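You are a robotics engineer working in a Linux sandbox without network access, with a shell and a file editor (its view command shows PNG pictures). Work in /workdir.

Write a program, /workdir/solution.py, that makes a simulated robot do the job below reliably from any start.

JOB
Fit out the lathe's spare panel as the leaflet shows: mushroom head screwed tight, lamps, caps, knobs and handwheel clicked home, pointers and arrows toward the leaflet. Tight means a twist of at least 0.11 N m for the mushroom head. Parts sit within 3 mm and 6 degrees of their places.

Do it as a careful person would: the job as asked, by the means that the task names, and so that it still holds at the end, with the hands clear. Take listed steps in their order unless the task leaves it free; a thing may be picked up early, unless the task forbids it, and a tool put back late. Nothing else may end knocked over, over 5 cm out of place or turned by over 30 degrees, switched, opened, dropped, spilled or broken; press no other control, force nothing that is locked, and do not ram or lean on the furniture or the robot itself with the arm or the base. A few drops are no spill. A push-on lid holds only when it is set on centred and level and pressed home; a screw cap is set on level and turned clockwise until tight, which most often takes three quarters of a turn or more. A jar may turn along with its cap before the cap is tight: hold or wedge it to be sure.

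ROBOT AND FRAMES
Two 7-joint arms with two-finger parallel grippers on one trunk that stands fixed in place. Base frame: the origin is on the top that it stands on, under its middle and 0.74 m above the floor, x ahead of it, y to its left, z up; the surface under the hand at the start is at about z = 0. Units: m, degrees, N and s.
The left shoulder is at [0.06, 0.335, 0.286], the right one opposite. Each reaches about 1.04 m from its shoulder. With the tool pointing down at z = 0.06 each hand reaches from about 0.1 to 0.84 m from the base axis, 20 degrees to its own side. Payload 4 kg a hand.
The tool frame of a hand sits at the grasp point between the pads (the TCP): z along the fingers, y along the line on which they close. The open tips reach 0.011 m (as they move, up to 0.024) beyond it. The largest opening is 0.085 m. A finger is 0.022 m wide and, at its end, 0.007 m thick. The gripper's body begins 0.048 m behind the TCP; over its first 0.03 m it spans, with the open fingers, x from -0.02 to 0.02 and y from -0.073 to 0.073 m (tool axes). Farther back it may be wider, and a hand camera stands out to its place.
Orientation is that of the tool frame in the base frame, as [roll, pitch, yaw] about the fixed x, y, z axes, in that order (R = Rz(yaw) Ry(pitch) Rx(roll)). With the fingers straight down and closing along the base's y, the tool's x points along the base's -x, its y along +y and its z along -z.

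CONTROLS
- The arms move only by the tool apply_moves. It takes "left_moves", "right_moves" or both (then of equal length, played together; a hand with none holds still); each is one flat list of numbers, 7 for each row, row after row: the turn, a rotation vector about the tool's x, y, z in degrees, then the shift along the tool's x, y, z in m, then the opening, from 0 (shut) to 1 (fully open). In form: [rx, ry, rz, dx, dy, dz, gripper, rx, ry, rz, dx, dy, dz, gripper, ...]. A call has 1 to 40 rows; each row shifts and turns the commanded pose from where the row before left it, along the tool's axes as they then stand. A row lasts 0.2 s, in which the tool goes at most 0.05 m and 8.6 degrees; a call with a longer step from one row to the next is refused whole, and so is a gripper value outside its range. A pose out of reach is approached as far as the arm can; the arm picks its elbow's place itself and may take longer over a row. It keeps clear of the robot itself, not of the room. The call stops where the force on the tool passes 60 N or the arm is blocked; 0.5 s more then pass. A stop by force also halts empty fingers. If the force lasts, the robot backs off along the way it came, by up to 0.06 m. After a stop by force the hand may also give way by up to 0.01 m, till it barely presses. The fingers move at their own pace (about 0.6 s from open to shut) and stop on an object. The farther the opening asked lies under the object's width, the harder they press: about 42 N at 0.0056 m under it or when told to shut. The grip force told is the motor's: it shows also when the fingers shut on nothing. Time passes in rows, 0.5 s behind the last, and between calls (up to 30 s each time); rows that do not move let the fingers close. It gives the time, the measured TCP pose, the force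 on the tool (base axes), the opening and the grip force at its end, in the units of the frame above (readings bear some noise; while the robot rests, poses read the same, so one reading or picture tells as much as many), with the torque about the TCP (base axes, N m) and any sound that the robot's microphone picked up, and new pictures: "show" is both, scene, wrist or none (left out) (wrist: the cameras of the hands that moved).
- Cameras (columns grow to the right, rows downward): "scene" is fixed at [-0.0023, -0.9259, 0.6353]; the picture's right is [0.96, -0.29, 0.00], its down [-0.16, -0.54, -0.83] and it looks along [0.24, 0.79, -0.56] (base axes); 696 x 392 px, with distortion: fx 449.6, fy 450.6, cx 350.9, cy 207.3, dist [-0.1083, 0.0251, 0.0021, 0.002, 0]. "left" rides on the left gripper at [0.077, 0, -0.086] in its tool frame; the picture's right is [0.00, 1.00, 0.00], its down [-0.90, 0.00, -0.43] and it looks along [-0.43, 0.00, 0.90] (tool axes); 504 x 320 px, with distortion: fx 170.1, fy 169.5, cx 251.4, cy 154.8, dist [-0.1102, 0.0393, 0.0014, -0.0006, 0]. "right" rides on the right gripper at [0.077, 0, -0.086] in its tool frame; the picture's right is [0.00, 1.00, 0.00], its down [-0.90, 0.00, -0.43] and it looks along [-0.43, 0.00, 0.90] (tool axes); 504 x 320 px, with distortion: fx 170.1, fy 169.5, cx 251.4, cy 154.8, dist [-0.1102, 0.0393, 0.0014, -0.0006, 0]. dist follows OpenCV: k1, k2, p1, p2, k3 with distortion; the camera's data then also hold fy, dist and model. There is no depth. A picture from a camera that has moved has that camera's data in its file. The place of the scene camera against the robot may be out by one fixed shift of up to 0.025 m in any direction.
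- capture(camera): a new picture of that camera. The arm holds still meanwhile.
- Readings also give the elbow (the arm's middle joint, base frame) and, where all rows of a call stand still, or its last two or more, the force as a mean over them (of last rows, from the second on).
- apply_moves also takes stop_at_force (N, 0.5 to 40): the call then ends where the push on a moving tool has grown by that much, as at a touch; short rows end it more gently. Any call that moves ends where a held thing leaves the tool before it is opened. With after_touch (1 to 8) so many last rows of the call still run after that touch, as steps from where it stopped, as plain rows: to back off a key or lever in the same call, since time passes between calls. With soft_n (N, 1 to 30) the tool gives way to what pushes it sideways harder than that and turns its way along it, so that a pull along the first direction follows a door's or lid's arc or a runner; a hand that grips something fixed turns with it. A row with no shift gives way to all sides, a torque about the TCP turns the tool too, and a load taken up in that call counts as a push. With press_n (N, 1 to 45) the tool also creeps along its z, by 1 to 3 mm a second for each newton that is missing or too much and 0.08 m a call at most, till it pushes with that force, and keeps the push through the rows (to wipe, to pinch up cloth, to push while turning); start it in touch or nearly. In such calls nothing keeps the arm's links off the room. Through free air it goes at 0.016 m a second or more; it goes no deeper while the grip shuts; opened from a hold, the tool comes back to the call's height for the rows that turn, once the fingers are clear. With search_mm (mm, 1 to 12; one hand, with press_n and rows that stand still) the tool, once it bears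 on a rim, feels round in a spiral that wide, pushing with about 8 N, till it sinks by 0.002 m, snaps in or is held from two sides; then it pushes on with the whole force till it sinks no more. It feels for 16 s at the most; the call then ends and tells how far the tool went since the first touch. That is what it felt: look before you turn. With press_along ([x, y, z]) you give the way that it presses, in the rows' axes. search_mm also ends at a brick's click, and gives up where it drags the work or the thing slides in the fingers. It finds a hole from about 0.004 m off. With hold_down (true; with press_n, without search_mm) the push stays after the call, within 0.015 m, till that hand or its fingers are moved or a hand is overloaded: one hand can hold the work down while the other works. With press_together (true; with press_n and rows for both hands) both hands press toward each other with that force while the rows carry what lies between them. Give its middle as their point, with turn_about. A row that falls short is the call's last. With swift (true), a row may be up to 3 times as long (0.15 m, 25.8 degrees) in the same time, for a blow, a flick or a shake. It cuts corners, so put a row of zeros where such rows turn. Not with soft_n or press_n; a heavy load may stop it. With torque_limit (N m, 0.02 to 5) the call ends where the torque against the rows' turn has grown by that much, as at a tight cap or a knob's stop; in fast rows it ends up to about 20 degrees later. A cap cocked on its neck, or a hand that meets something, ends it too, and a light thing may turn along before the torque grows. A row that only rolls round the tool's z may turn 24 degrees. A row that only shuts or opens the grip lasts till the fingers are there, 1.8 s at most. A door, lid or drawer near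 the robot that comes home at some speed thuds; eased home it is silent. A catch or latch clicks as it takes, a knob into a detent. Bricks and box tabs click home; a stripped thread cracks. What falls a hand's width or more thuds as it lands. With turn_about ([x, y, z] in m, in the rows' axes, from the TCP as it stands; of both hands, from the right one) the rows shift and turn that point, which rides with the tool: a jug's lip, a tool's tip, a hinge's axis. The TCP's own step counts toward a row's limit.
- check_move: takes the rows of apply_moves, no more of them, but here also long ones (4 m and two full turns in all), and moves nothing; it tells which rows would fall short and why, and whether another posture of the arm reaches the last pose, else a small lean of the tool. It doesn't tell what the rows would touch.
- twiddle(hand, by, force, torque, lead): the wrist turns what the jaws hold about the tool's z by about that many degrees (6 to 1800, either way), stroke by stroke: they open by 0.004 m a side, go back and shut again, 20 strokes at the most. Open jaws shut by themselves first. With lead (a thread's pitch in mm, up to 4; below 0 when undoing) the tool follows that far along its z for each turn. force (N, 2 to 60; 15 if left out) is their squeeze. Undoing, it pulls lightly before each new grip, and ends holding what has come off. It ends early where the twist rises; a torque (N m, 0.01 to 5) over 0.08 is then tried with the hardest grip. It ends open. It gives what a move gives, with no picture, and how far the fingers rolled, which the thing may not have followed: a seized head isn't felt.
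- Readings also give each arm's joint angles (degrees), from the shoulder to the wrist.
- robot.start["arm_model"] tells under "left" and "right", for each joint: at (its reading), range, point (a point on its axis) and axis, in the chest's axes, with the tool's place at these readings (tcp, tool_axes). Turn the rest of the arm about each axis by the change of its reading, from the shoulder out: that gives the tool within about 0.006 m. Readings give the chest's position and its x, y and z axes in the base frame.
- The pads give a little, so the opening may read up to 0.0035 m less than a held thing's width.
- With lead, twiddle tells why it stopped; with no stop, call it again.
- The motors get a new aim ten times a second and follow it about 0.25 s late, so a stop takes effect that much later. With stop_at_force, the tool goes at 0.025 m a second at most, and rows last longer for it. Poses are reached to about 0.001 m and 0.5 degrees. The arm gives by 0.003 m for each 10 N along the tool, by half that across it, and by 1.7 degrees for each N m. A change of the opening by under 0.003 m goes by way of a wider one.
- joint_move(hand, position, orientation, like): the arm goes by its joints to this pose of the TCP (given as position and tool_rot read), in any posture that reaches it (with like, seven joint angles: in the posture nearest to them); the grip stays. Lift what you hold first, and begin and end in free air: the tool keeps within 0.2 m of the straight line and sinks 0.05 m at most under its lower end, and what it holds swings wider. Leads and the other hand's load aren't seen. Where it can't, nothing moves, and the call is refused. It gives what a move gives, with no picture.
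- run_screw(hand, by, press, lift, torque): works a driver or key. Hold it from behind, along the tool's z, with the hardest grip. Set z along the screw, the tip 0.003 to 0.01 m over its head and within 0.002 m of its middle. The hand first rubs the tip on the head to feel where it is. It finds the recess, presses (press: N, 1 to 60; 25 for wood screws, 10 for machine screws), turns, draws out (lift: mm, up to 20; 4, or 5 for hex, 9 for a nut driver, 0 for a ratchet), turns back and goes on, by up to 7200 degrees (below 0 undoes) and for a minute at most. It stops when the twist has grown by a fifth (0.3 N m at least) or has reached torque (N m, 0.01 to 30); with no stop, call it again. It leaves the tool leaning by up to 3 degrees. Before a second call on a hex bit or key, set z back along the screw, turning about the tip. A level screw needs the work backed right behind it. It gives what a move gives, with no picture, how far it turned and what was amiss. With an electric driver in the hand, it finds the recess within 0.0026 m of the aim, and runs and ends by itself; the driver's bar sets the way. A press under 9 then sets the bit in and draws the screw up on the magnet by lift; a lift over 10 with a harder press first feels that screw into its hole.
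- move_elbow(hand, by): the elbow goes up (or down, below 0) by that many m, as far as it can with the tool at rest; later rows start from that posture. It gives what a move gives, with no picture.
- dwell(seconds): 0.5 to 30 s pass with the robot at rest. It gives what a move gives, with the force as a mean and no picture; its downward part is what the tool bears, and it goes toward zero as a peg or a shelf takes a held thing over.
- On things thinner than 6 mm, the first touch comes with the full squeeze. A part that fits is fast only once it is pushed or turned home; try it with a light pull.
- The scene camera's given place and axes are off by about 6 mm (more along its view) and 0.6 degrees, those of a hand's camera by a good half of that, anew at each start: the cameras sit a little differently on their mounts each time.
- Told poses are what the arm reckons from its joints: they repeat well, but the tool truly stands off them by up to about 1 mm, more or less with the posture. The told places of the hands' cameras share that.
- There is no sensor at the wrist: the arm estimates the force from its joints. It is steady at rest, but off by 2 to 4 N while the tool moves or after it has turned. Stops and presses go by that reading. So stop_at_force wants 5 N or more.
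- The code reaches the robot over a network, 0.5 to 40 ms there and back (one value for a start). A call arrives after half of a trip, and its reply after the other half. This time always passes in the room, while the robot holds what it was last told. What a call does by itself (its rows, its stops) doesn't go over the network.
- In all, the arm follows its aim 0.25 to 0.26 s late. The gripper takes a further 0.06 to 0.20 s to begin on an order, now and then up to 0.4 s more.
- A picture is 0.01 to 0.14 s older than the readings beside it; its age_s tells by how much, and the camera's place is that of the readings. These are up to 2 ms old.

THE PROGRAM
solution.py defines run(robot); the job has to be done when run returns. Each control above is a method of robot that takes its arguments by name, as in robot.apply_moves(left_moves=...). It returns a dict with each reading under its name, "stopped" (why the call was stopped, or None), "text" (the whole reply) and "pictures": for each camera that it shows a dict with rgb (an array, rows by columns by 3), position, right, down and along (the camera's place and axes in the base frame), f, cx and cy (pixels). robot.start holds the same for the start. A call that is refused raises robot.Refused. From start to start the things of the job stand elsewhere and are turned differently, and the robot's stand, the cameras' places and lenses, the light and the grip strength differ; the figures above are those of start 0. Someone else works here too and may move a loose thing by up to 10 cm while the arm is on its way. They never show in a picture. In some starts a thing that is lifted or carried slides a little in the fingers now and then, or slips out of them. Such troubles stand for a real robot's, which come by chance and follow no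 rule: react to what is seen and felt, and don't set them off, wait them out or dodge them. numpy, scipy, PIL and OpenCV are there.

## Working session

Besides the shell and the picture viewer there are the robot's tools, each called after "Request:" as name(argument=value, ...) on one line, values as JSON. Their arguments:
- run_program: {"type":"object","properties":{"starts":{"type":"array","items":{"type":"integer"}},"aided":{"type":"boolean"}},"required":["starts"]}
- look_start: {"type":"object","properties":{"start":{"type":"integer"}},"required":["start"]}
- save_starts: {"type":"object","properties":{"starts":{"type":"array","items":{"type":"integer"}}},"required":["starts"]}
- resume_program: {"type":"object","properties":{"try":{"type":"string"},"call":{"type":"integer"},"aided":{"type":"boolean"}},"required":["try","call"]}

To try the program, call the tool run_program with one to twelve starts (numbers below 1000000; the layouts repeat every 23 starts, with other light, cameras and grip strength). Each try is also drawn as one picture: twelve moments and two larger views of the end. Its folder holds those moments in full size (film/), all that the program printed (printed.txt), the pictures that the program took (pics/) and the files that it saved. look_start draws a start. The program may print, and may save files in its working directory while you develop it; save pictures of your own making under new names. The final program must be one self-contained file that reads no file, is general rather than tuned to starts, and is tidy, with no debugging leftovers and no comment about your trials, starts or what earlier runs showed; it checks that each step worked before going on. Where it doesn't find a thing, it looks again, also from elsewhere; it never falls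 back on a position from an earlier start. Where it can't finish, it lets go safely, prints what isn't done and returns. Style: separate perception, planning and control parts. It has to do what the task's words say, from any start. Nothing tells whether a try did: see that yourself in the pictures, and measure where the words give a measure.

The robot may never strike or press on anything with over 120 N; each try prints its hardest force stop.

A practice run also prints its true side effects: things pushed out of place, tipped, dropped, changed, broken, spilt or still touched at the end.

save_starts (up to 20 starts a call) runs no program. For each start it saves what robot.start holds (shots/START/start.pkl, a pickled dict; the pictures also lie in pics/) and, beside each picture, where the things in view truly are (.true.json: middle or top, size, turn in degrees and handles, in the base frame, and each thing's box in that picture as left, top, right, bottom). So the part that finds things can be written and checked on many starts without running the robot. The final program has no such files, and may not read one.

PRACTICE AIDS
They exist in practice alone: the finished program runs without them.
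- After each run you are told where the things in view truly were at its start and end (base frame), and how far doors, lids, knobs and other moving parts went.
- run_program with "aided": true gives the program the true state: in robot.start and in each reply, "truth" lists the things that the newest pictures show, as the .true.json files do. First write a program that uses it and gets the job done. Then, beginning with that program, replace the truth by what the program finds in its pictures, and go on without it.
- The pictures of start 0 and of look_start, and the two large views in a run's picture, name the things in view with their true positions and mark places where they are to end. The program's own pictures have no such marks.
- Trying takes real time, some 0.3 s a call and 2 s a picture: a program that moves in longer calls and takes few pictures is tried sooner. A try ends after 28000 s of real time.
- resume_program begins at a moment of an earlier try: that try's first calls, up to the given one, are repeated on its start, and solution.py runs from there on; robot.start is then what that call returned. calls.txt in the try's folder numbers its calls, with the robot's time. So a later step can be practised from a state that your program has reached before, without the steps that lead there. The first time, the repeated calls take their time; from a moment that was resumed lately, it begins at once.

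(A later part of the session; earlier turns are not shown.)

```bash
cd /workdir && wc -l src/*.py dev/devhook.py dev/trouble.py && cat src/p0_head.py src/p1_models.py
```

```text
   311 src/p0_head.py
   219 src/p1_models.py
   239 src/p2_view.py
    84 src/p3_find.py
   218 src/p3x_chart.py
    22 src/p3y_parts.py
    97 src/p3z_bench.py
   131 src/p4a_arm.py
   350 src/p4b_plan.py
   176 src/p5_control.py
   356 src/p6_job.py
    66 dev/devhook.py
    29 dev/trouble.py
  2298 total
"""Fits out the lathe's spare control panel in the order of the leaflet.

The file has five parts: geometry and models, perception, planning, control and the job itself.
Poses are 4 x 4 matrices in metres; the drawings of the things are given in millimetres.
"""
import copy
import itertools
from contextlib import suppress
from dataclasses import dataclass, field, replace
from functools import cached_property, lru_cache

import cv2
import numpy as np
from scipy.ndimage import maximum_filter
from scipy.spatial import ConvexHull
from scipy.spatial.transform import Rotation

MM = 1e-3
HANDS = ("left", "right")
UP = np.array([0.0, 0.0, 1.0])
DOWN = np.diag([1.0, -1.0, -1.0, 1.0])


# ======================================================================================
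# Geometry
# ======================================================================================

def frame(position=(0, 0, 0), rotation=None):
    pose = np.eye(4)
    pose[:3, 3] = position
    if rotation is not None:
        pose[:3, :3] = rotation
    return pose


def shift(x=0.0, y=0.0, z=0.0):
    return frame((x, y, z))


def spin(vector):
    """The rotation matrix of a rotation vector in radians."""
    return cv2.Rodrigues(np.asarray(vector, float))[0]


def turn(axis, degrees):
    return frame(rotation=spin(np.eye(3)["xyz".index(axis)] * np.radians(degrees)))


def rotation_vector(rotation):
    return Rotation.from_matrix(rotation).as_rotvec()


def angle_between(a, b):
    """The angle in degrees between the orientations of two poses."""
    cosine = (np.sum(a[:3, :3] * b[:3, :3]) - 1) / 2
    return np.degrees(np.arccos(np.clip(cosine, -1, 1)))


def distance(a, b):
    return np.linalg.norm(a[:3, 3] - b[:3, 3])


def inverse(pose):
    return frame(-pose[:3, 3] @ pose[:3, :3], pose[:3, :3].T)


def carry(pose, points):
    return np.asarray(points) @ pose[:3, :3].T + pose[:3, 3]


def raised(pose, height):
    return shift(z=height) @ pose


def heading(pose):
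    return np.degrees(np.arctan2(pose[1, 0], pose[0, 0]))


def lean(pose):
    """How far a pose's z axis is from straight up, in degrees."""
    return np.degrees(np.arccos(np.clip(pose[2, 2], -1, 1)))


def wrap(degrees):
    return (degrees + 180.0) % 360.0 - 180.0


def unit(vectors):
    vectors = np.asarray(vectors, float)
    return vectors / np.maximum(np.linalg.norm(vectors, axis=-1, keepdims=True), 1e-12)


def ramp(values, zero, one):
    """Rises, or falls, from 0 at `zero` to 1 at `one`."""
    return np.clip((values - zero) / (one - zero), 0.0, 1.0)


def circle(radius, x=0.0, y=0.0, sides=32):
    angles = np.arange(sides) * 2 * np.pi / sides
    return np.c_[x + radius * np.cos(angles), y + radius * np.sin(angles)]


def rectangle(width, depth, x=0.0, y=0.0):
    return np.array([[-1, -1], [1, -1], [1, 1], [-1, 1]]) * [width / 2, depth / 2] + [x, y]


def at_height(outline, z):
    return np.c_[outline, np.full(len(outline), float(z))]


def prism(outline, bottom, top):
    return np.vstack([at_height(outline, bottom), at_height(outline, top)])


def turned(*profile, x=0.0, y=0.0):
    """The corner points of a convex turned body with a profile of (radius, height) pairs."""
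    return np.vstack([at_height(circle(radius, x, y), z) for radius, z in profile])


def grid(xs, ys, z=0.0):
    return np.stack(np.broadcast_arrays(xs[:, None], ys[None, :], z), -1)


def along(start, end, spacing):
    """Evenly spread points on a segment, and the length that each stands for."""
    length = np.linalg.norm(end - start)
    count = max(1, int(np.ceil(length / spacing)))
    return start + np.outer((np.arange(count) + 0.5) / count, end - start), length / count


@dataclass
class Mark:
    """An anticlockwise outline on a level face; `tint` is the colour inside less that outside."""
    outline: np.ndarray
    z: float
    tint: tuple = (0, 0, 0)
    facing: int = 1
    weight: float = 1.0

    def depths(self, points):
        """How far inside the outline the points lie; below zero outside."""
        return np.array([cv2.pointPolygonTest(np.float32(self.outline), point, True) for point in points.tolist()])


@dataclass
class Print:
    """Sample points on a part, and how much of a tint each should show when that side faces the camera."""
    points: np.ndarray
    pattern: np.ndarray
    tint: tuple
    facing: int              # 1 for the top, -1 for the underside, 0 for the flank of a part that lies on its side

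    @classmethod
    def of(cls, marks):
        corners = np.vstack([mark.outline for mark in marks])
        spots = grid(*(np.arange(low - 3, high + 3.1, 0.8) for low, high in zip(corners.min(0), corners.max(0))))
        spots = spots.reshape(-1, 3)[:, :2]
        depths = np.max([mark.depths(spots) for mark in marks], axis=0)
        near = depths > -4
        return cls(at_height(spots[near], marks[0].z) * MM, ramp(depths[near], -1, 1), unit(marks[0].tint), marks[0].facing)

    def faces(self, pose, eye):
        if not self.facing:
            return abs(pose[2, 2]) < 0.2
        return self.facing * pose[:3, 2] @ unit(eye - carry(pose, self.points[0])) > 0.3


class Shape:
    """Convex solids and flat marks, broken up into the edge points that a camera can find."""

    def __init__(self, solids, marks=(), tint=(0, 0, 0), spacing=2.0, outlined=None, flanks=()):
        self.solids = [np.asarray(solid, float) * MM for solid in solids]
        self.corners = np.vstack(self.solids)
        self.tint = unit(tint)
        self.marks, self.flanks = marks, flanks
        hulls = [ConvexHull(solid) for solid in self.solids]
        self.planes = [faces_of(solid) for solid in self.solids]
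        rows = []
        for owner, hull in enumerate(hulls[:outlined]):
            for start, end, face, other in self._creases(hull):
                points, length = along(start, end, spacing * MM)
                rows += [(p, unit(end - start), face, other, length, owner, np.zeros(3)) for p in points]
        for mark in marks:
            outline = at_height(mark.outline, mark.z) * MM
            for start, end in zip(outline, np.roll(outline, -1, axis=0)):
                points, length = along(start, end, spacing * MM)
                tangent = unit(end - start)
                rows += [(p, tangent, UP * mark.facing, np.cross(tangent, UP), length * mark.weight, -1,
                          unit(mark.tint)) for p in points]
        (self.points, self.tangents, self.face, self.other,
         self.lengths, self.owner, self.tints) = map(np.array, zip(*rows))

    @cached_property
    def prints(self):
        faces = ([mark for mark in self.marks if mark.facing == facing and any(mark.tint)] for facing in (1, -1))
        return [*self.flanks, *(Print.of(marks) for marks in faces if marks)]

    @staticmethod
    def _creases(hull):
        normals = hull.equations[:, :3]
        for index, neighbours in enumerate(hull.neighbors):
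            for corner, other in enumerate(neighbours):
                if other > index and normals[index] @ normals[other] < 0.99999:
                    start, end = hull.points[np.delete(hull.simplices[index], corner)]
                    yield start, end, normals[index], normals[other]

    def hides(self, points, eye, owner=None, margin=-0.1 * MM):
        """Which points the solids, grown by `margin`, hide from the eye; all in the shape's frame."""
        hidden = np.zeros(len(points), bool)
        for index, planes in enumerate(self.planes):
            blocked = ray_hits(planes, points, eye, margin)
            hidden |= blocked if owner is None else blocked & (owner != index)
        return hidden

    def edges(self, eye):
        """The edges in sight of the eye: points, tangents, outward directions, lengths and tints."""
        sight = unit(eye - self.points)
        first, second = np.sum(self.face * sight, 1), np.sum(self.other * sight, 1)
        is_mark = self.owner < 0
        rim = ~is_mark & (first * second < 0)
        crease = ~is_mark & (np.minimum(first, second) > 0.2) & (np.sum(self.face * self.other, 1) < 0.6)
        keep = np.flatnonzero(rim | crease | (is_mark & (first > 0.25)))
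        keep = keep[~self.hides(self.points[keep], eye, self.owner[keep])]
        outward = np.where(is_mark[:, None], self.other,
                           np.abs(second)[:, None] * self.face + np.abs(first)[:, None] * self.other)
        tints = np.where(rim[:, None], self.tint, self.tints)
        lengths = self.lengths * np.where(crease, 0.4, 1.0)
        return self.points[keep], self.tangents[keep], unit(outward[keep]), lengths[keep], tints[keep]


def faces_of(corners):
    """The planes that bound the convex hull of some points."""
    return np.unique(ConvexHull(corners).equations.round(6), axis=0)


def ray_hits(planes, points, eye, margin):
    """Which of the segments from the points to the eye pass through a convex solid."""
    near = points @ planes[:, :3].T + planes[:, 3] - margin
    far = planes[:, :3] @ eye + planes[:, 3] - margin
    with np.errstate(divide="ignore", invalid="ignore"):
        crossing = near / (near - far)
    enters = np.where(near > 0, np.where(far < 0, crossing, 2.0), 0.0).max(1)
    leaves = np.where((near <= 0) & (far > 0), crossing, 1.0).min(1)
    return enters < leaves


class Solid:
    """An obstacle: a box that is widened by `radius` about its upright and padded all round by `pad`."""

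    def __init__(self, pose, half, radius=0.0, pad=0.0):
        self.back, self.half, self.radius, self.pad = inverse(pose), np.asarray(half, float), radius, pad
        extent = np.abs(pose[:3, :3]) @ (self.half + [radius, radius, 0]) + pad
        self.low, self.high = pose[:3, 3] - extent, pose[:3, 3] + extent

    def gaps(self, points):
        """The distances of points from the surface, below zero inside."""
        x, y, z = np.moveaxis(np.abs(carry(self.back, points)) - self.half, -1, 0)
        across = np.hypot(np.maximum(x, 0), np.maximum(y, 0)) + np.minimum(np.maximum(x, y), 0) - self.radius
        return np.hypot(np.maximum(across, 0), np.maximum(z, 0)) + np.minimum(np.maximum(across, z), 0) - self.pad

    @cached_property
    def corners(self):
        """Points whose hull takes in the solid."""
        rounding = circle(self.radius + self.pad, sides=16)
        outline = np.unique((rectangle(*2 * self.half[:2])[:, None] + rounding).reshape(-1, 2), axis=0)
        return carry(inverse(self.back), prism(outline, -self.half[2] - self.pad, self.half[2] + self.pad))

    @cached_property
    def planes(self):
        return faces_of(self.corners)


def block(pose, low, high, pad=0.0):
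    return Solid(pose @ frame(np.add(low, high) / 2), np.subtract(high, low) / 2, pad=pad)


def drum(pose, radius, height):
    return Solid(pose @ shift(z=height / 2), (0, 0, height / 2), radius)


def capsule(start, end, radius):
    half = np.subtract(end, start) / 2
    rotation = spin(unit(np.cross(UP, half)) * np.arccos(np.clip(unit(half)[2], -1, 1)))
    return Solid(frame(start + half, rotation), (0, 0, np.linalg.norm(half)), pad=radius)


def gaps(points, solids):
    return np.min([solid.gaps(points) for solid in solids], axis=0)


def clearance(centres, radii, solids, most=0.02):
    """The least gap between some spheres and the solids, counted up to `most`."""
    low, high = centres - (radii + most)[:, None], centres + (radii + most)[:, None]
    lowest, highest = low.min(0), high.max(0)
    for solid in solids:
        if np.all(lowest < solid.high) and np.all(highest > solid.low):
            near = np.all((low < solid.high) & (high > solid.low), axis=1)
            most = np.min(solid.gaps(centres[near]) - radii[near], initial=most)
    return most


def screened(points, eye, solids, margin=0.0):
    """Which points the solids, grown by `margin`, hide from the eye."""
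    hidden = np.zeros(len(points), bool)
    low, high = np.minimum(points, eye) - margin, np.maximum(points, eye) + margin
    for solid in solids:
        near = np.flatnonzero(~hidden & np.all((low < solid.high) & (high > solid.low), axis=1))
        if len(near):
            hidden[near] = ray_hits(solid.planes, points[near], eye, margin)
    return hidden


# ======================================================================================
# Models of the parts, the panel, the leaflet and the hand
# ======================================================================================

RED, GREEN, BLUE, YELLOW = (1, -0.5, -0.5), (-0.7, 1, -0.3), (-0.6, -0.4, 1), (0.6, 0.4, -1)
LIGHT, DARK, STEEL = (1, 1, 1), (-1, -1, -1), (-1.5, 0, 1.5)

PANEL_SIZE = (296, 168, 45)
PANEL_TOP = PANEL_SIZE[2] * MM
STOP, MODE, FEED, WHEEL = (-108, 34), (-32, 36), (36, 36), (105, -20)
START, HOLD, JOG, RESET = (-112, -45), (-56, -45), (-4, -45), (42, -45)
BADGE = (107, 66)


def post(place, *profile):
    return turned(*profile, x=place[0], y=place[1])


def panel_shapes():
    """The prints of the bare panel, and the same with its box: origin in the middle of its top, x to the right, y toward the leaflet."""
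    marks = [Mark(rectangle(69, 15, *BADGE), 0, (1, 0.9, -0.2)),
             Mark(rectangle(28.6, 28.6, *RESET), 0, (1, 0.9, -0.2)),
             Mark(rectangle(28.6, 28.6, *JOG), 0, (-0.2, 0.1, 1)),
             Mark(circle(20.4, *START), 0, (-0.1, 1, 0)),
             Mark(circle(20.4, *HOLD), 0, (1, 0, -0.2)),
             Mark(circle(14, *MODE), 0, DARK),
             Mark(circle(14, *FEED), 0, LIGHT)]
    marks += [Mark(np.array([[0, 18], [4.5, 29], [-4.5, 29]]) + place, 0, LIGHT) for place in (MODE, FEED)]
    posts = [post(STOP, (10, 0), (10, 12)), post(STOP, (5, 0), (5, 24)),
             post(WHEEL, (8, 0), (8, 12)), post(WHEEL, (4, 0), (4, 22))]
    posts += [post(place, (10, 0), (10, 11)) for place in (START, HOLD)]
    posts += [post(place, (9, 0), (9, 4), (4, 18)) for place in (MODE, FEED)]
    posts += [prism(rectangle(8, 8, *place), 0, 11) for place in (JOG, RESET)]
    box = prism(rectangle(*PANEL_SIZE[:2]), -PANEL_SIZE[2], -0.2)
    return Shape(posts, marks, outlined=0), Shape([box], marks, DARK, spacing=4.0)


PANEL, PANEL_FROM_AFAR = panel_shapes()


@dataclass(frozen=True)
class Hold:
    """A place where the fingers can take a part, in the part's frame and in millimetres."""
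    width: float
    bottom: float            # the lowest that the finger tips may come
    top: float               # the top of the band that the pads bear on
    headings: tuple = tuple(range(0, 360, 10))
    squares: bool = False    # whether the pads turn the part square to them
    cost: float = 0.0


@dataclass(frozen=True, eq=False)
class Kind:
    """A sort of part: origin in the middle of its underside, pointer or arrow along y."""
    name: str
    colour: str
    shape: Shape
    holds: tuple             # the one round its body comes last
    tumbles: tuple = ()      # the turns from upright after which it lies still
    directed: bool = False
    square: bool = False

    @cached_property
    def radius(self):
        return self.shape.corners[:, 0].max()

    @cached_property
    def height(self):
        return self.shape.corners[:, 2].max()

    @property
    def squat(self):
        """Whether its foot is so wide that the part falls back on it from a fair lean."""
        return self.shape.corners[self.shape.corners[:, 2] < MM, 0].max() > self.height / 2

    def centre(self, pose):
        return carry(pose, UP * self.height / 2)

    def rested(self, pose, level):
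        """The pose let down, or lifted, till the part touches a level surface."""
        return raised(pose, level - carry(pose, self.shape.corners)[:, 2].min())


def lying(degrees, rolls=(0,)):
    return tuple(turn("y", degrees) @ turn("z", roll) for roll in rolls)


def bore(outline):
    return Mark(outline, 0, DARK, facing=-1)


def button_cap(colour, tint):
    shape = Shape([turned((14.8, 0), (14.8, 27.4), (13.4, 28.6))], [bore(circle(11.2))], tint)
    return Kind(f"{colour} button cap", colour, shape, (Hold(30, 10, 28),), lying(90) + lying(180))


def key_cap(name, colour, tint, marks):
    body = np.vstack([at_height(rectangle(22, 22), 0), at_height(rectangle(21.4, 21.4), 15)])
    hold = Hold(22, 3, 14, (0, 90, 180, 270), squares=True)
    shape = Shape([body], marks + [bore(rectangle(9, 9))], tint, spacing=1.5)
    return Kind(name, colour, shape, (hold,), lying(90, hold.headings) + lying(180), directed=True, square=True)


def knob(name, tint, line_tint):
    ridge = np.array([[-6, -15.2], [6, -15.2], [6, 4], [2, 16], [-2, 16], [-6, 4]])
    line = Mark(rectangle(2.9, 17, 0, 6.4), 25.7, line_tint, weight=2.0)
    shape = Shape([turned((17, 0), (17, 13)), prism(ridge, 5, 25.7)], [line, bore(circle(5))], tint)
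    holds = (Hold(12, 14, 26, (90, 270), squares=True), Hold(34, 2.5, 12, cost=3.0))
    return Kind(name, "grey", shape, holds, lying(90, range(0, 360, 60)) + lying(131, (0, 180)) + lying(180), directed=True)


STOP_COLLAR = Kind("stop collar", "yellow",
                   Shape([turned((27.8, 0), (27.8, 9.7))], [Mark(circle(11.7), 9.7, weight=2.0)], YELLOW),
                   (Hold(56, 2, 9),), lying(90))
SCALE_RING = Kind("scale ring", "grey",
                  Shape([turned((28.5, 0), (28.5, 10))], [Mark(circle(9), 10, weight=2.0)]),
                  (Hold(58, 2, 9),), lying(90))
MUSHROOM = Kind("mushroom head", "red",
                Shape([turned((9, 10), (20, 12.8), (20, 22.5), (14, 26.6), (6, 27.9)), turned((9, 0), (9, 15))], tint=RED),
                (Hold(40, 10, 22),), lying(49) + lying(90) + lying(180))
LAMP = Kind("pilot lamp", "white",
            Shape([turned((6, 7.6), (6, 18.3), (4.3, 22)), turned((3, 0), (3, 12))], [Mark(circle(4.3), 22, LIGHT)],
                  flanks=[Print(np.outer(np.arange(1, 15, 0.5), UP) * MM, ramp(np.arange(1, 15, 0.5), 8.6, 6.6), STEEL, 0)]),
            (Hold(12, 10.5, 19),), lying(90))
GREEN_CAP, RED_CAP = button_cap("green", GREEN), button_cap("red", RED)
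JOG_CAP = key_cap("jog key cap", "blue", BLUE, [Mark(
    np.array([[-2.4, -7.5], [2.4, -7.5], [2.4, -0.5], [6.8, -0.5], [0, 8.5], [-6.8, -0.5], [-2.4, -0.5]]),
    15, (1, 0.8, 0.3), weight=2.0)])
RESET_CAP = key_cap("reset key cap", "yellow", YELLOW, [
    Mark(np.array([[-6.5, -7], [6.5, -7], [0, 2.5]]), 15, (-1, -1, 0), weight=2.0),
    Mark(rectangle(15, 3, 0, 5.4), 15, (-1, -1, 0), weight=2.0)])
MODE_KNOB, FEED_KNOB = knob("mode knob", DARK, LIGHT), knob("feed knob", (0, 0, 0), DARK)
HANDWHEEL = Kind("handwheel", "grey",
                 Shape([turned((23.4, 0), (23.4, 16)), turned((4, 5), (4, 28.5), x=15.6)],
                       [Mark(circle(3.8, 15.6), 28.5, LIGHT, weight=3.0)], DARK),
                 (Hold(48, 4, 16),), lying(90, range(0, 360, 45)) + lying(160, (180,)), directed=True)
RACK = Kind("lamp rack", "grey",
            Shape([prism(rectangle(70, 28), 0, 16), prism(rectangle(114, 22), 0, 3)],
                  [Mark(circle(3.2, x), 16, DARK, weight=2.0) for x in (-20, 20)], spacing=3.0),
            (), directed=True, square=True)
KINDS = (STOP_COLLAR, SCALE_RING, MUSHROOM, LAMP, GREEN_CAP, RED_CAP, JOG_CAP, RESET_CAP, MODE_KNOB, FEED_KNOB,
         HANDWHEEL, RACK)


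@dataclass(frozen=True, eq=False)
class Seat:
    """Where a part goes on the panel; heights are those of its underside, in millimetres."""
    label: str
    kind: Kind
    place: tuple
    entry: float             # where it first meets its post or socket
    home: float
    fixing: str
    covers: "Seat" = None    # the seat that must be filled first, since this part closes it off

    def pose(self, panel, height=None):
        return panel @ frame(np.r_[self.place, self.home if height is None else height] * MM)


def leaflet_steps():
    collar = Seat("stop collar", STOP_COLLAR, STOP, 25, 0, "lay")
    ring = Seat("scale ring", SCALE_RING, WHEEL, 23, 0, "lay")
    start_lamp = Seat("START lamp", LAMP, START, 11, 3, "click")
    hold_lamp = Seat("HOLD lamp", LAMP, HOLD, 11, 3, "click")
    return [collar, ring,
            Seat("mushroom head", MUSHROOM, STOP, 25, 14.2, "screw", collar),
            start_lamp, hold_lamp,
            Seat("START cap", GREEN_CAP, START, 25, 2, "click", start_lamp),
            Seat("HOLD cap", RED_CAP, HOLD, 25, 2, "click", hold_lamp),
            Seat("JOG key cap", JOG_CAP, JOG, 11, 3, "click"),
            Seat("RESET key cap", RESET_CAP, RESET, 11, 3, "click"),
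            Seat("MODE knob", MODE_KNOB, MODE, 18, 4, "click"),
            Seat("FEED knob", FEED_KNOB, FEED, 18, 4, "click"),
            Seat("handwheel", HANDWHEEL, WHEEL, 23, 12, "click", ring)]


SEATS = leaflet_steps()
THREAD_PITCH, THREAD_LENGTH = 1.5, 4.6

LEAFLET_FACE = shift(y=-0.099) @ turn("x", 60)
LEAFLET_SHEET = (420, 306)
LEAFLET_PICTURES = [rectangle(123, 67, 100, 50), np.array([[-159, 50], [-60, 16], [-46, 66], [-142, 92]]),
                    np.array([[-195, 228], [-118, 203], [-106, 238], [-180, 258]])]
LEAFLET = Shape([prism(rectangle(420, 300, 0, 156), -3, -0.5)], [Mark(p, 0, DARK) for p in LEAFLET_PICTURES],
                spacing=4.0, outlined=0)

MAX_OPENING = 0.085
PAD_HALF_WIDTH = 11
CAMERA_IN_TOOL = frame((0.0768, 0.0, -0.086)) @ turn("z", 90) @ turn("x", -25.47)


def tip_reach(opening):
    """How far the finger tips reach beyond the grasp point; they swing forward as they close."""
    return np.sqrt(0.0572 ** 2 - (0.0372 - (MAX_OPENING - opening) / 2) ** 2) - 0.0327


@lru_cache(maxsize=None)
def hand_solids(opening_mm):
    """The hand in its tool frame: both fingers with their links, the palm, then what lies behind."""
    gap, tip = opening_mm / 2, tip_reach(opening_mm * MM) / MM
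    swing = np.radians((85 - opening_mm) * 0.54 - 6)
    knuckle = (31 + 34 * np.cos(swing), -86 + 32 * np.sin(swing))
    sections = [(11, [(gap, tip), (gap + 7, tip), (gap + 9, tip - 38), (gap, tip - 38)]),
                (14, [(gap, tip - 38), (gap + 10, tip - 37), (gap + 31, tip - 46), (gap + 31, tip - 54), (gap, tip - 54)]),
                (20, [(gap + 1, tip - 48), (gap + 31, tip - 50), (knuckle[0] + 9, knuckle[1] - 3), (36, -96), (7, -82)])]
    fingers = [np.array([(x, side * y, z) for x in (-half, half) for y, z in outline])
               for half, outline in sections for side in (-1, 1)]
    palm = np.vstack([at_height(rectangle(42, 40), -48), turned((38, -80), (43, -105), (39, -140))])
    camera = np.array([(x, y, z) for x, z in ((58, -92), (80, -80), (96, -110), (72, -122)) for y in (-23, 23)])
    return fingers + [palm, camera, prism(rectangle(28, 50, -45), -130, -78),
                      prism(rectangle(50, 96, 60), -198, -124), turned((44, -140), (46, -330))]


@lru_cache(maxsize=None)
def hand_planes(opening_mm):
    """The faces of those solids of the hand that its own camera has in sight."""
    return [faces_of(solid * MM) for solid in hand_solids(opening_mm)[:7]]
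```

```bash
cd /workdir && cat src/p5_control.py src/p6_job.py
```

```text
# ======================================================================================
# Control
# ======================================================================================

class Setback(Exception):
    """A step did not work out; the job looks again and has another go."""


class Hand:
    """One arm of the robot: its readings, its camera and its basic moves."""

    def __init__(self, robot, side, readings):
        self.robot, self.side, self.readings = robot, side, readings
        self.mount = Mount()
        self.aim = self.tool       # the commanded pose, on which the rows build
        self.fingers = self.opening
        self.heard = ""

    def read(self, name):
        return np.asarray(self.readings[f"{self.side}_{name}"], float)

    @property
    def tool(self):
        return frame(self.read("position"), Rotation.from_euler("xyz", self.read("tool_rot"), degrees=True).as_matrix())

    @property
    def opening(self):
        return float(np.clip(self.read("opening"), 0.0, MAX_OPENING))

    @property
    def holding(self):
        return self.fingers == 0 and self.opening > 3 * MM

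    def call(self, control, **arguments):
        try:
            reply = getattr(self.robot, control)(**arguments)
        except self.robot.Refused as refusal:
            raise Setback(f"{control} was refused: {refusal}") from refusal
        self.readings.update(reply)
        self.heard += str(reply.get("heard") or "")
        return reply

    def rows(self, poses):
        """The rows that lead from the commanded pose through the poses."""
        numbers = []
        for before, after in zip([self.aim] + poses, poses):
            step = inverse(before) @ after
            numbers += [*np.degrees(rotation_vector(step[:3, :3])), *step[:3, 3], self.fingers / MAX_OPENING]
        return {f"{self.side}_moves": [float(number) for number in numbers]}

    def reaches(self, poses):
        thinned = poses[::-(len(poses) // 40 + 1)][::-1]
        return "fall short" not in self.call("check_move", **self.rows(thinned))["text"]

    def play(self, poses, **options):
        """Goes through the poses, a row for each; gives the reason if it was stopped."""
        for first in range(0, len(poses), 40):
            stretch = poses[first:first + 40]
            stopped = self.call("apply_moves", **self.rows(stretch), **options)["stopped"]
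            self.aim = self.tool if stopped or "press_n" in options else stretch[-1]
            if stopped:
                return stopped
        return None

    def glide(self, poses):
        """Goes through free air and comes to rest, where the measured pose shows the commanded one."""
        stopped = self.play(poses + poses[-1:] * 3)
        if stopped:
            raise Setback(stopped)
        error = inverse(self.aim) @ self.tool
        share = 1.0 if distance(self.aim, self.tool) > MM or angle_between(self.aim, self.tool) > 0.5 else 0.3
        self.aim = self.aim @ nudge(share * np.r_[error[:3, 3], rotation_vector(error[:3, :3])])

    def move(self, goal):
        self.glide(straight(self.aim, goal, 0.012))

    def lift(self, height):
        self.move(raised(self.aim, height))

    def feel_toward(self, goal, step):
        """Goes slowly toward the goal; gives the reason if a touch or a loss ended the move."""
        return self.play(straight(self.aim, goal, step) + [goal] * 2, stop_at_force=7)

    def press(self, force, **options):
        downward = [float(-number) for number in self.aim[2, :3]]
        self.play([self.aim] * 8, press_n=force, press_along=downward, **options)

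    def bearing(self):
        """The upward force on the resting tool."""
        self.play([self.aim] * 4)
        return self.read("mean force")[2]

    def set_fingers(self, opening):
        self.fingers = float(np.clip(opening, 0.0, MAX_OPENING))
        self.play([self.aim] * 3)

    def take_posture(self, joints, tool):
        angles = Rotation.from_matrix(tool[:3, :3]).as_euler("xyz", degrees=True)
        self.call("joint_move", hand=self.side, position=tool[:3, 3].tolist(), orientation=angles.tolist(),
                  like=np.degrees(joints).tolist())
        self.aim = self.tool

    def screw(self, degrees, torque):
        """Turns what is between the jaws clockwise; gives how far, and whether the torque was reached."""
        reply = self.call("twiddle", hand=self.side, by=degrees, force=20, torque=torque, lead=THREAD_PITCH)
        self.aim, self.fingers = self.tool, self.opening
        return float(reply.get("fingers rolled", 0.0)), "torque asked for" in (reply["stopped"] or "")

    def look(self):
        picture = self.call("capture", camera=self.side)["pictures"][self.side]
        return View(picture, self.tool, self.opening, self.mount)


class Rig:
    """Both hands, led along the planner's routes; one works while the other waits aside."""

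    def __init__(self, robot, readings, planner):
        self.hands = {side: Hand(robot, side, readings) for side in HANDS}
        self.planner = planner
        self.busy = None

    def go(self, hand, goal, load=None):
        if distance(hand.aim, goal) < 0.3 * MM and angle_between(hand.aim, goal) < 0.3:
            return
        routes = self.planner.routes(hand.side, hand.aim, goal, max(hand.opening, hand.fingers), load)
        route = next(filter(hand.reaches, itertools.islice(routes, 6)), None)
        if route is None:
            raise Setback(f"no clear way for the {hand.side} hand")
        hand.glide(route)
        if distance(hand.tool, goal) > 0.01 or angle_between(hand.tool, goal) > 4:
            raise Setback(f"the {hand.side} hand fell short")

    def straighten(self, hand, tolerated=45.0):
        """Brings the elbow back up if it has wandered to one side."""
        arm = self.planner.arms[hand.side]
        if abs(hand.read("joint angles")[2]) <= tolerated:
            return
        radius, bearing, height, twist = arm.stance(hand.aim)[:4]
        for level in (max(height, 0.2), HIGH + 0.05):
            goal = arm.pose(np.clip(radius, 0.3, 0.55), bearing, level, np.clip(twist, -130, 130))
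            with suppress(Setback):
                if level > hand.aim[2, 3] + 0.005:
                    self.go(hand, raised(hand.aim, level - hand.aim[2, 3]))
                postures = self.planner.straightening(hand.side, goal, hand.opening)
                for joints in postures:
                    hand.take_posture(joints, arm.chain(joints)[2])
                if postures:
                    return

    def reach(self, hand, goal):
        """Brings an empty hand to a pose, by way of a fresh posture if need be."""
        self.straighten(hand)
        try:
            self.go(hand, goal)
        except Setback:
            self.straighten(hand, tolerated=-1)
            self.go(hand, goal)

    def park(self, hand):
        goal = self.planner.parking(hand.side)
        if distance(hand.aim, goal) > 0.02 or angle_between(hand.aim, goal) > 10:
            self.reach(hand, goal)
            self.straighten(hand, tolerated=15)

    def use(self, side):
        """Gives one hand the bench to itself."""
        hand, other = self.hands[side], self.hands[opposite(side)]
        try:
            self.park(other)
        except Setback:
            self.park(hand)
            self.park(other)
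        self.busy = side
        return hand


# ======================================================================================
# The job
# ======================================================================================

class Scout:
    """Moves the cameras about to find the panel, the leaflet and the parts."""

    def __init__(self, bench, planner, rig):
        self.bench, self.planner, self.rig = bench, planner, rig
        self.views = {}
        self.mislaid = {}          # for each kind that was moved or lost: where it was last seen

    def look(self, hand, sought=None):
        return self.study(hand.look(), sought)

    def study(self, view, sought=None):
        self.bench.update(*find_parts(view, self.bench, self.planner.screens(), sought))
        return view

    def look_from(self, side, pose, sought=None):
        hand = self.ready(side)
        hand.fingers = MAX_OPENING
        self.rig.reach(hand, pose)
        return self.look(hand, sought)

    def find_furniture(self, pictures):
        hands = self.rig.hands.values()
        self.views = {hand.side: View(pictures[hand.side], hand.tool, hand.opening, hand.mount) for hand in hands}
        views = list(self.views.values())
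        for hand in hands:
            hand.lift(max(HIGH + 0.02 - hand.aim[2, 3], 0.0))
        lookouts = [(0.36, 0.26, 0), (0.52, 0.24, 0), (0.4, 0.24, -80), (0.36, 0.17, 50), (0.34, 0.28, -140)]
        for (x, y, yaw), hand in itertools.product(lookouts, sorted(hands, key=lambda hand: abs(hand.aim[1, 3]))):
            sign = 1 if hand.side == "left" else -1
            with suppress(Setback):
                self.rig.reach(hand, shift(x, sign * y, HIGH + 0.02) @ turn("z", sign * yaw) @ DOWN)
                views.append(hand.look())
            if self.bench.panel is None:
                self.bench.panel = find_panel(views[-3:])
            if self.bench.panel is not None:
                self.bench.leaflet = find_leaflet(views, self.bench.panel)
            if self.bench.leaflet is not None:
                break
        if self.bench.panel is None:
            raise Setback("the panel is nowhere to be seen")

    def calibrate(self, hand):
        """Measures where the hand's camera sits, and with it where the panel is for this hand."""
        hand.fingers = MAX_OPENING
        views = []
        for pose in self.planner.calibration_poses(hand.side):
            with suppress(Setback):
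                self.rig.reach(hand, pose)
                views.append(hand.look())
        mount = calibrate(views, self.bench.panel, self.bench.hides_panel) if len(views) > 1 else None
        if mount is None:
            raise Setback(f"the {hand.side} camera does not make out the panel")
        hand.mount, self.bench.panel = mount, mount.panel
        for view in views:
            self.study(view.moved(view.tool, mount))

    def ready(self, side):
        """A hand with the bench to itself and its camera measured."""
        hand = self.rig.use(side)
        if hand.mount.panel is None:
            self.calibrate(hand)
        return hand

    @cached_property
    def outlooks(self):
        """Spots where parts may lie, and viewpoints, each with its chance of showing a part at each spot."""
        points, screens = self.bench.spots(), self.planner.screens()
        views = [(side, self.views[side].moved(pose)) for side, pose in self.planner.viewpoints()]
        return points, [(side, view.tool, 0.9 * view.covers(points, screens)
                         * ramp(np.linalg.norm(points - view.eye, axis=1), 0.38, 0.28)) for side, view in views]

    def survey(self, centre, spread, sought=None):
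        """Looks over the bench from around `centre` outward; yields after each look."""
        points, outlooks = self.outlooks
        outlooks = list(outlooks)
        offsets = (points - centre) @ self.bench.panel[:3, :2] / spread
        weights = 0.004 + np.exp(-0.5 * np.sum(offsets ** 2, 1))

        def worth(outlook):
            side, pose, chances = outlook
            return weights @ chances / (1 + 0.5 * distance(self.rig.hands[side].aim, pose) + 0.4 * (side != self.rig.busy))

        for _ in range(min(len(outlooks), 40 if sought else 24)):
            outlooks.sort(key=worth)
            side, pose, chances = outlooks.pop()
            with suppress(Setback):
                self.look_from(side, pose, sought)
                weights *= 1 - chances
            yield True

    def take_stock(self):
        def missing(kind):
            return sum(seat.kind is kind for seat in SEATS) > sum(part.certainty > SURE for part in self.bench.lying_about(kind))

        looks = self.survey(self.bench.panel[:3, 3], (0.35, 0.2))
        while any(map(missing, KINDS)) and next(looks, False):
            pass

    def examine(self, suspect, seat, shunned):
        """Looks closely at what seems to be a part, from several sides if in doubt; gives what it is, or None."""
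        plan = self.planner.plan(suspect, seat, self.rig.busy, shunned)
        side, grasp = (plan.side, suspect.pose @ plan.grasp) if plan else (self.rig.busy, DOWN)
        trusted = suspect.certainty > SURE and suspect.kind not in self.mislaid
        views, eyes, part = [], [], None
        suspect.seen_from = np.inf
        while len(eyes) < 4 and not (part and part.certainty > SURE and len(views) > 2 - trusted):
            lookout = self.planner.lookout(suspect, self.views[side], side, grasp, eyes)
            if lookout is None:
                break
            eyes.append((lookout[1] @ CAMERA_IN_TOOL)[:3, 3])
            with suppress(Setback):
                views.append(self.look_from(*lookout))
                there = [other for other in self.bench.loose if other.clashes(suspect)]
                if not there:
                    self.study(views[-1], suspect.kind)
                    return None
                if trusted and there[0] is not suspect and there[0].resembles(suspect):
                    return there[0]
                if len(views) > 1:
                    part = identify(views, suspect, self.bench, self.planner.screens())
        self.bench.update([part] if part else [], [suspect])
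        return part

    def find(self, seat, shunned):
        """A loose part for a seat that a close look has borne out; None if none is to be found."""
        kind, dismissed, looks = seat.kind, [], None
        while len(dismissed) < 16:
            suspects = [part for part in self.bench.lying_about(kind) if sum(map(part.clashes, dismissed)) <= (part.certainty > SURE)]
            if suspects:
                part = self.examine(suspects[0], seat, shunned)
                if part and part.kind is kind:
                    return part
                dismissed.append(suspects[0])
                if suspects[0].certainty > SURE:
                    self.mislaid[kind], looks = suspects[0].centre, None
            else:
                spread = 0.08 if kind in self.mislaid else 0.3
                looks = looks or self.survey(self.mislaid.get(kind, self.bench.panel[:3, 3]), spread, kind)
                if not next(looks, False):
                    break
        return None


class Carry:
    """One hand's handling of one part, from the grasp to the release."""

    def __init__(self, bench, rig, plan):
        self.bench, self.rig, self.plan = bench, rig, plan
        self.hand, self.kind, self.seat = rig.hands[plan.side], plan.part.kind, plan.seat
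        self.held = inverse(plan.grasp)
        self.panel = self.hand.mount.panel

    @property
    def pose(self):
        return self.hand.tool @ self.held

    @property
    def proud(self):
        """How many millimetres the part stands above its place."""
        return (self.pose[2, 3] - self.seat.pose(self.panel)[2, 3]) / MM

    def check_hold(self):
        if abs(self.hand.opening - self.plan.grip.width) > 3.5 * MM:
            raise Setback(f"the {self.kind.name} is not in the fingers")

    def come_near(self):
        self.hand.set_fingers(self.plan.grip.opening)
        self.rig.reach(self.hand, raised(self.plan.part.pose @ self.plan.grasp, HOVER))

    def take(self):
        hand, plan = self.hand, self.plan
        goal = plan.part.pose @ plan.grasp
        hand.move(raised(goal, 0.035))
        if hand.feel_toward(goal, 0.004) and distance(hand.tool, goal) > 2 * MM:
            raise Setback(f"the fingers met something beside the {self.kind.name}")
        hand.set_fingers(0)
        self.check_hold()
        self.held = inverse(hand.tool) @ plan.part.pose
        self.held[1, 3] = inverse(plan.grasp)[1, 3]
        if plan.grip.hold.squares or lean(plan.part.pose) > 10:
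            self.held[:3, :3] = plan.grasp[:3, :3].T
        self.see(lifted=False)
        hand.lift(HOVER)

    def see(self, lifted=True):
        """Measures in one picture how the part sits in the fingers and where the panel is."""
        view = self.hand.look()
        self.check_hold()
        held, share = fit_held(view, self.kind, self.held, self.plan.grip.hold.squares, lifted)
        if share > 0.3:
            self.held = held
        self.panel = fit_panel(view, self.panel, lambda points, eye: self.bench.hides_panel(points, eye)
                               | self.kind.shape.hides(carry(inverse(self.pose), points), carry(inverse(self.pose), eye), margin=MM))

    def tool_for(self, target):
        return target @ inverse(self.held)

    def over_seat(self, height):
        twist = heading(self.plan.target) - heading(self.panel) if not self.kind.directed else 0.0
        return self.tool_for(self.seat.pose(self.panel, height) @ turn("z", twist))

    def bring(self, goal):
        self.rig.go(self.hand, goal, carry(self.held, self.kind.shape.corners))
        self.check_hold()

    def line_up(self):
        for _ in range(4):
            self.hand.move(self.over_seat(self.seat.entry + 7))
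            self.see()
            goal = self.over_seat(self.seat.entry + 7)
            if distance(self.hand.tool, goal) < 1.2 * MM and angle_between(self.hand.tool, goal) < 1.5:
                break
        self.hand.move(self.over_seat(self.seat.entry + 3))

    def lower(self, expected):
        """Lets the part down on its post till it stands no more than `expected` proud."""
        self.line_up()
        self.hand.feel_toward(self.over_seat(self.seat.home - 3), 0.002)
        self.check_hold()
        if self.proud > expected:
            self.hand.press(12, search_mm=4)
            self.check_hold()
        return self.proud <= expected

    def lay(self):
        return self.lower(2.0)

    def click(self):
        self.hand.heard = ""
        if self.lower(3.0):
            for force in (14, 22):
                self.hand.press(force)
                if "snap" in self.hand.heard:
                    break
        return "snap" in self.hand.heard

    def screw(self):
        if not self.lower(THREAD_LENGTH + 2.0):
            return False
        self.hand.press(6)
        return True

    def install(self):
        self.bring(raised(self.over_seat(self.seat.home), HOVER))
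        for _ in range(3):
            if getattr(self, self.seat.fixing)():
                return
            self.hand.lift(self.over_seat(self.seat.entry + 7)[2, 3] - self.hand.aim[2, 3])
        raise Setback(f"the {self.seat.label} does not go home")

    def set_down(self, target):
        self.bring(raised(self.tool_for(target), HOVER))
        self.see()
        self.hand.move(raised(self.tool_for(target), 0.012))
        self.hand.feel_toward(raised(self.tool_for(target), -0.001), 0.0015)
        self.hand.play([self.hand.tool] * 2)

    def let_go(self):
        self.hand.set_fingers(self.plan.grip.opening)
        self.hand.lift(HOVER)


class Job:
    """Fits the parts in the leaflet's order and keeps count of what is done."""

    ATTEMPTS = 8

    def __init__(self, robot):
        readings = dict(robot.start)
        self.pictures = robot.start["pictures"]
        self.bench = Bench()
        self.planner = Planner(self.bench, readings)
        self.rig = Rig(robot, readings, self.planner)
        self.scout = Scout(self.bench, self.planner, self.rig)

    def tighten(self, seat):
        """Screws a part that stands on its thread down till the twist rises."""
        plan = self.planner.turning_plan(self.bench.fitted[seat], seat, self.rig.busy)
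        hand = self.scout.ready(plan.side)
        hand.fingers = plan.grip.opening
        self.rig.reach(hand, raised(plan.target @ plan.grasp, HOVER))
        panel = fit_panel(hand.look(), hand.mount.panel, self.bench.hides_panel)
        turned_by = 0.0
        for _ in range(16):
            height = seat.home + max(THREAD_LENGTH - THREAD_PITCH * turned_by / 360, 0)
            hand.glide(next(self.planner.ways(plan.side, hand.aim, seat.pose(panel, height) @ plan.grasp)))
            rolled, tight = hand.screw(120, 0.22)
            turned_by += rolled
            if tight and rolled < 20:
                break
        hand.lift(HOVER)
        self.scout.look(hand)

    def carry_out(self, plan, shunned):
        """Takes a part and seats it or sets it down; whatever happens, the hand ends empty."""
        self.scout.ready(plan.side)
        handling, kind = Carry(self.bench, self.rig, plan), plan.part.kind
        shunned.append((plan.side, plan.part.pose @ plan.grasp))
        handling.come_near()
        self.bench.loose.remove(plan.part)
        try:
            handling.take()
            shunned.pop()
            if plan.seat:
                handling.install()
                self.bench.fitted[plan.seat] = Part(kind, plan.seat.pose(self.bench.panel))
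            else:
                handling.set_down(plan.target)
        except Setback as setback:
            print(setback)
            if handling.hand.holding:
                handling.set_down(plan.part.pose)
        handling.let_go()
        if plan.seat not in self.bench.fitted:
            self.scout.mislaid[kind] = handling.pose[:3, 3]
        self.scout.look(handling.hand, None if plan.seat in self.bench.fitted else kind)

    def fill(self, seat):
        shunned = []
        for _ in range(self.ATTEMPTS):
            try:
                part = self.scout.find(seat, shunned)
                if part is None:
                    return
                plan = self.planner.plan(part, seat, self.rig.busy, shunned)
                if plan is None:
                    self.scout.mislaid[seat.kind] = part.centre
                    raise Setback(f"no hand can get at the {part.kind.name}")
                self.carry_out(plan, shunned)
            except Setback as setback:
                print(setback)
            if seat in self.bench.fitted:
                if seat.fixing == "screw":
                    self.tighten(seat)
                return

    def do(self):
        self.scout.find_furniture(self.pictures)
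        self.scout.take_stock()
        for seat in SEATS:
            if seat.covers is None or seat.covers in self.bench.fitted:
                self.fill(seat)
        for hand in self.rig.hands.values():
            self.rig.park(hand)
        print("Not done:", [seat.label for seat in SEATS if seat not in self.bench.fitted])


def run(robot):
    Job(robot).do()
```

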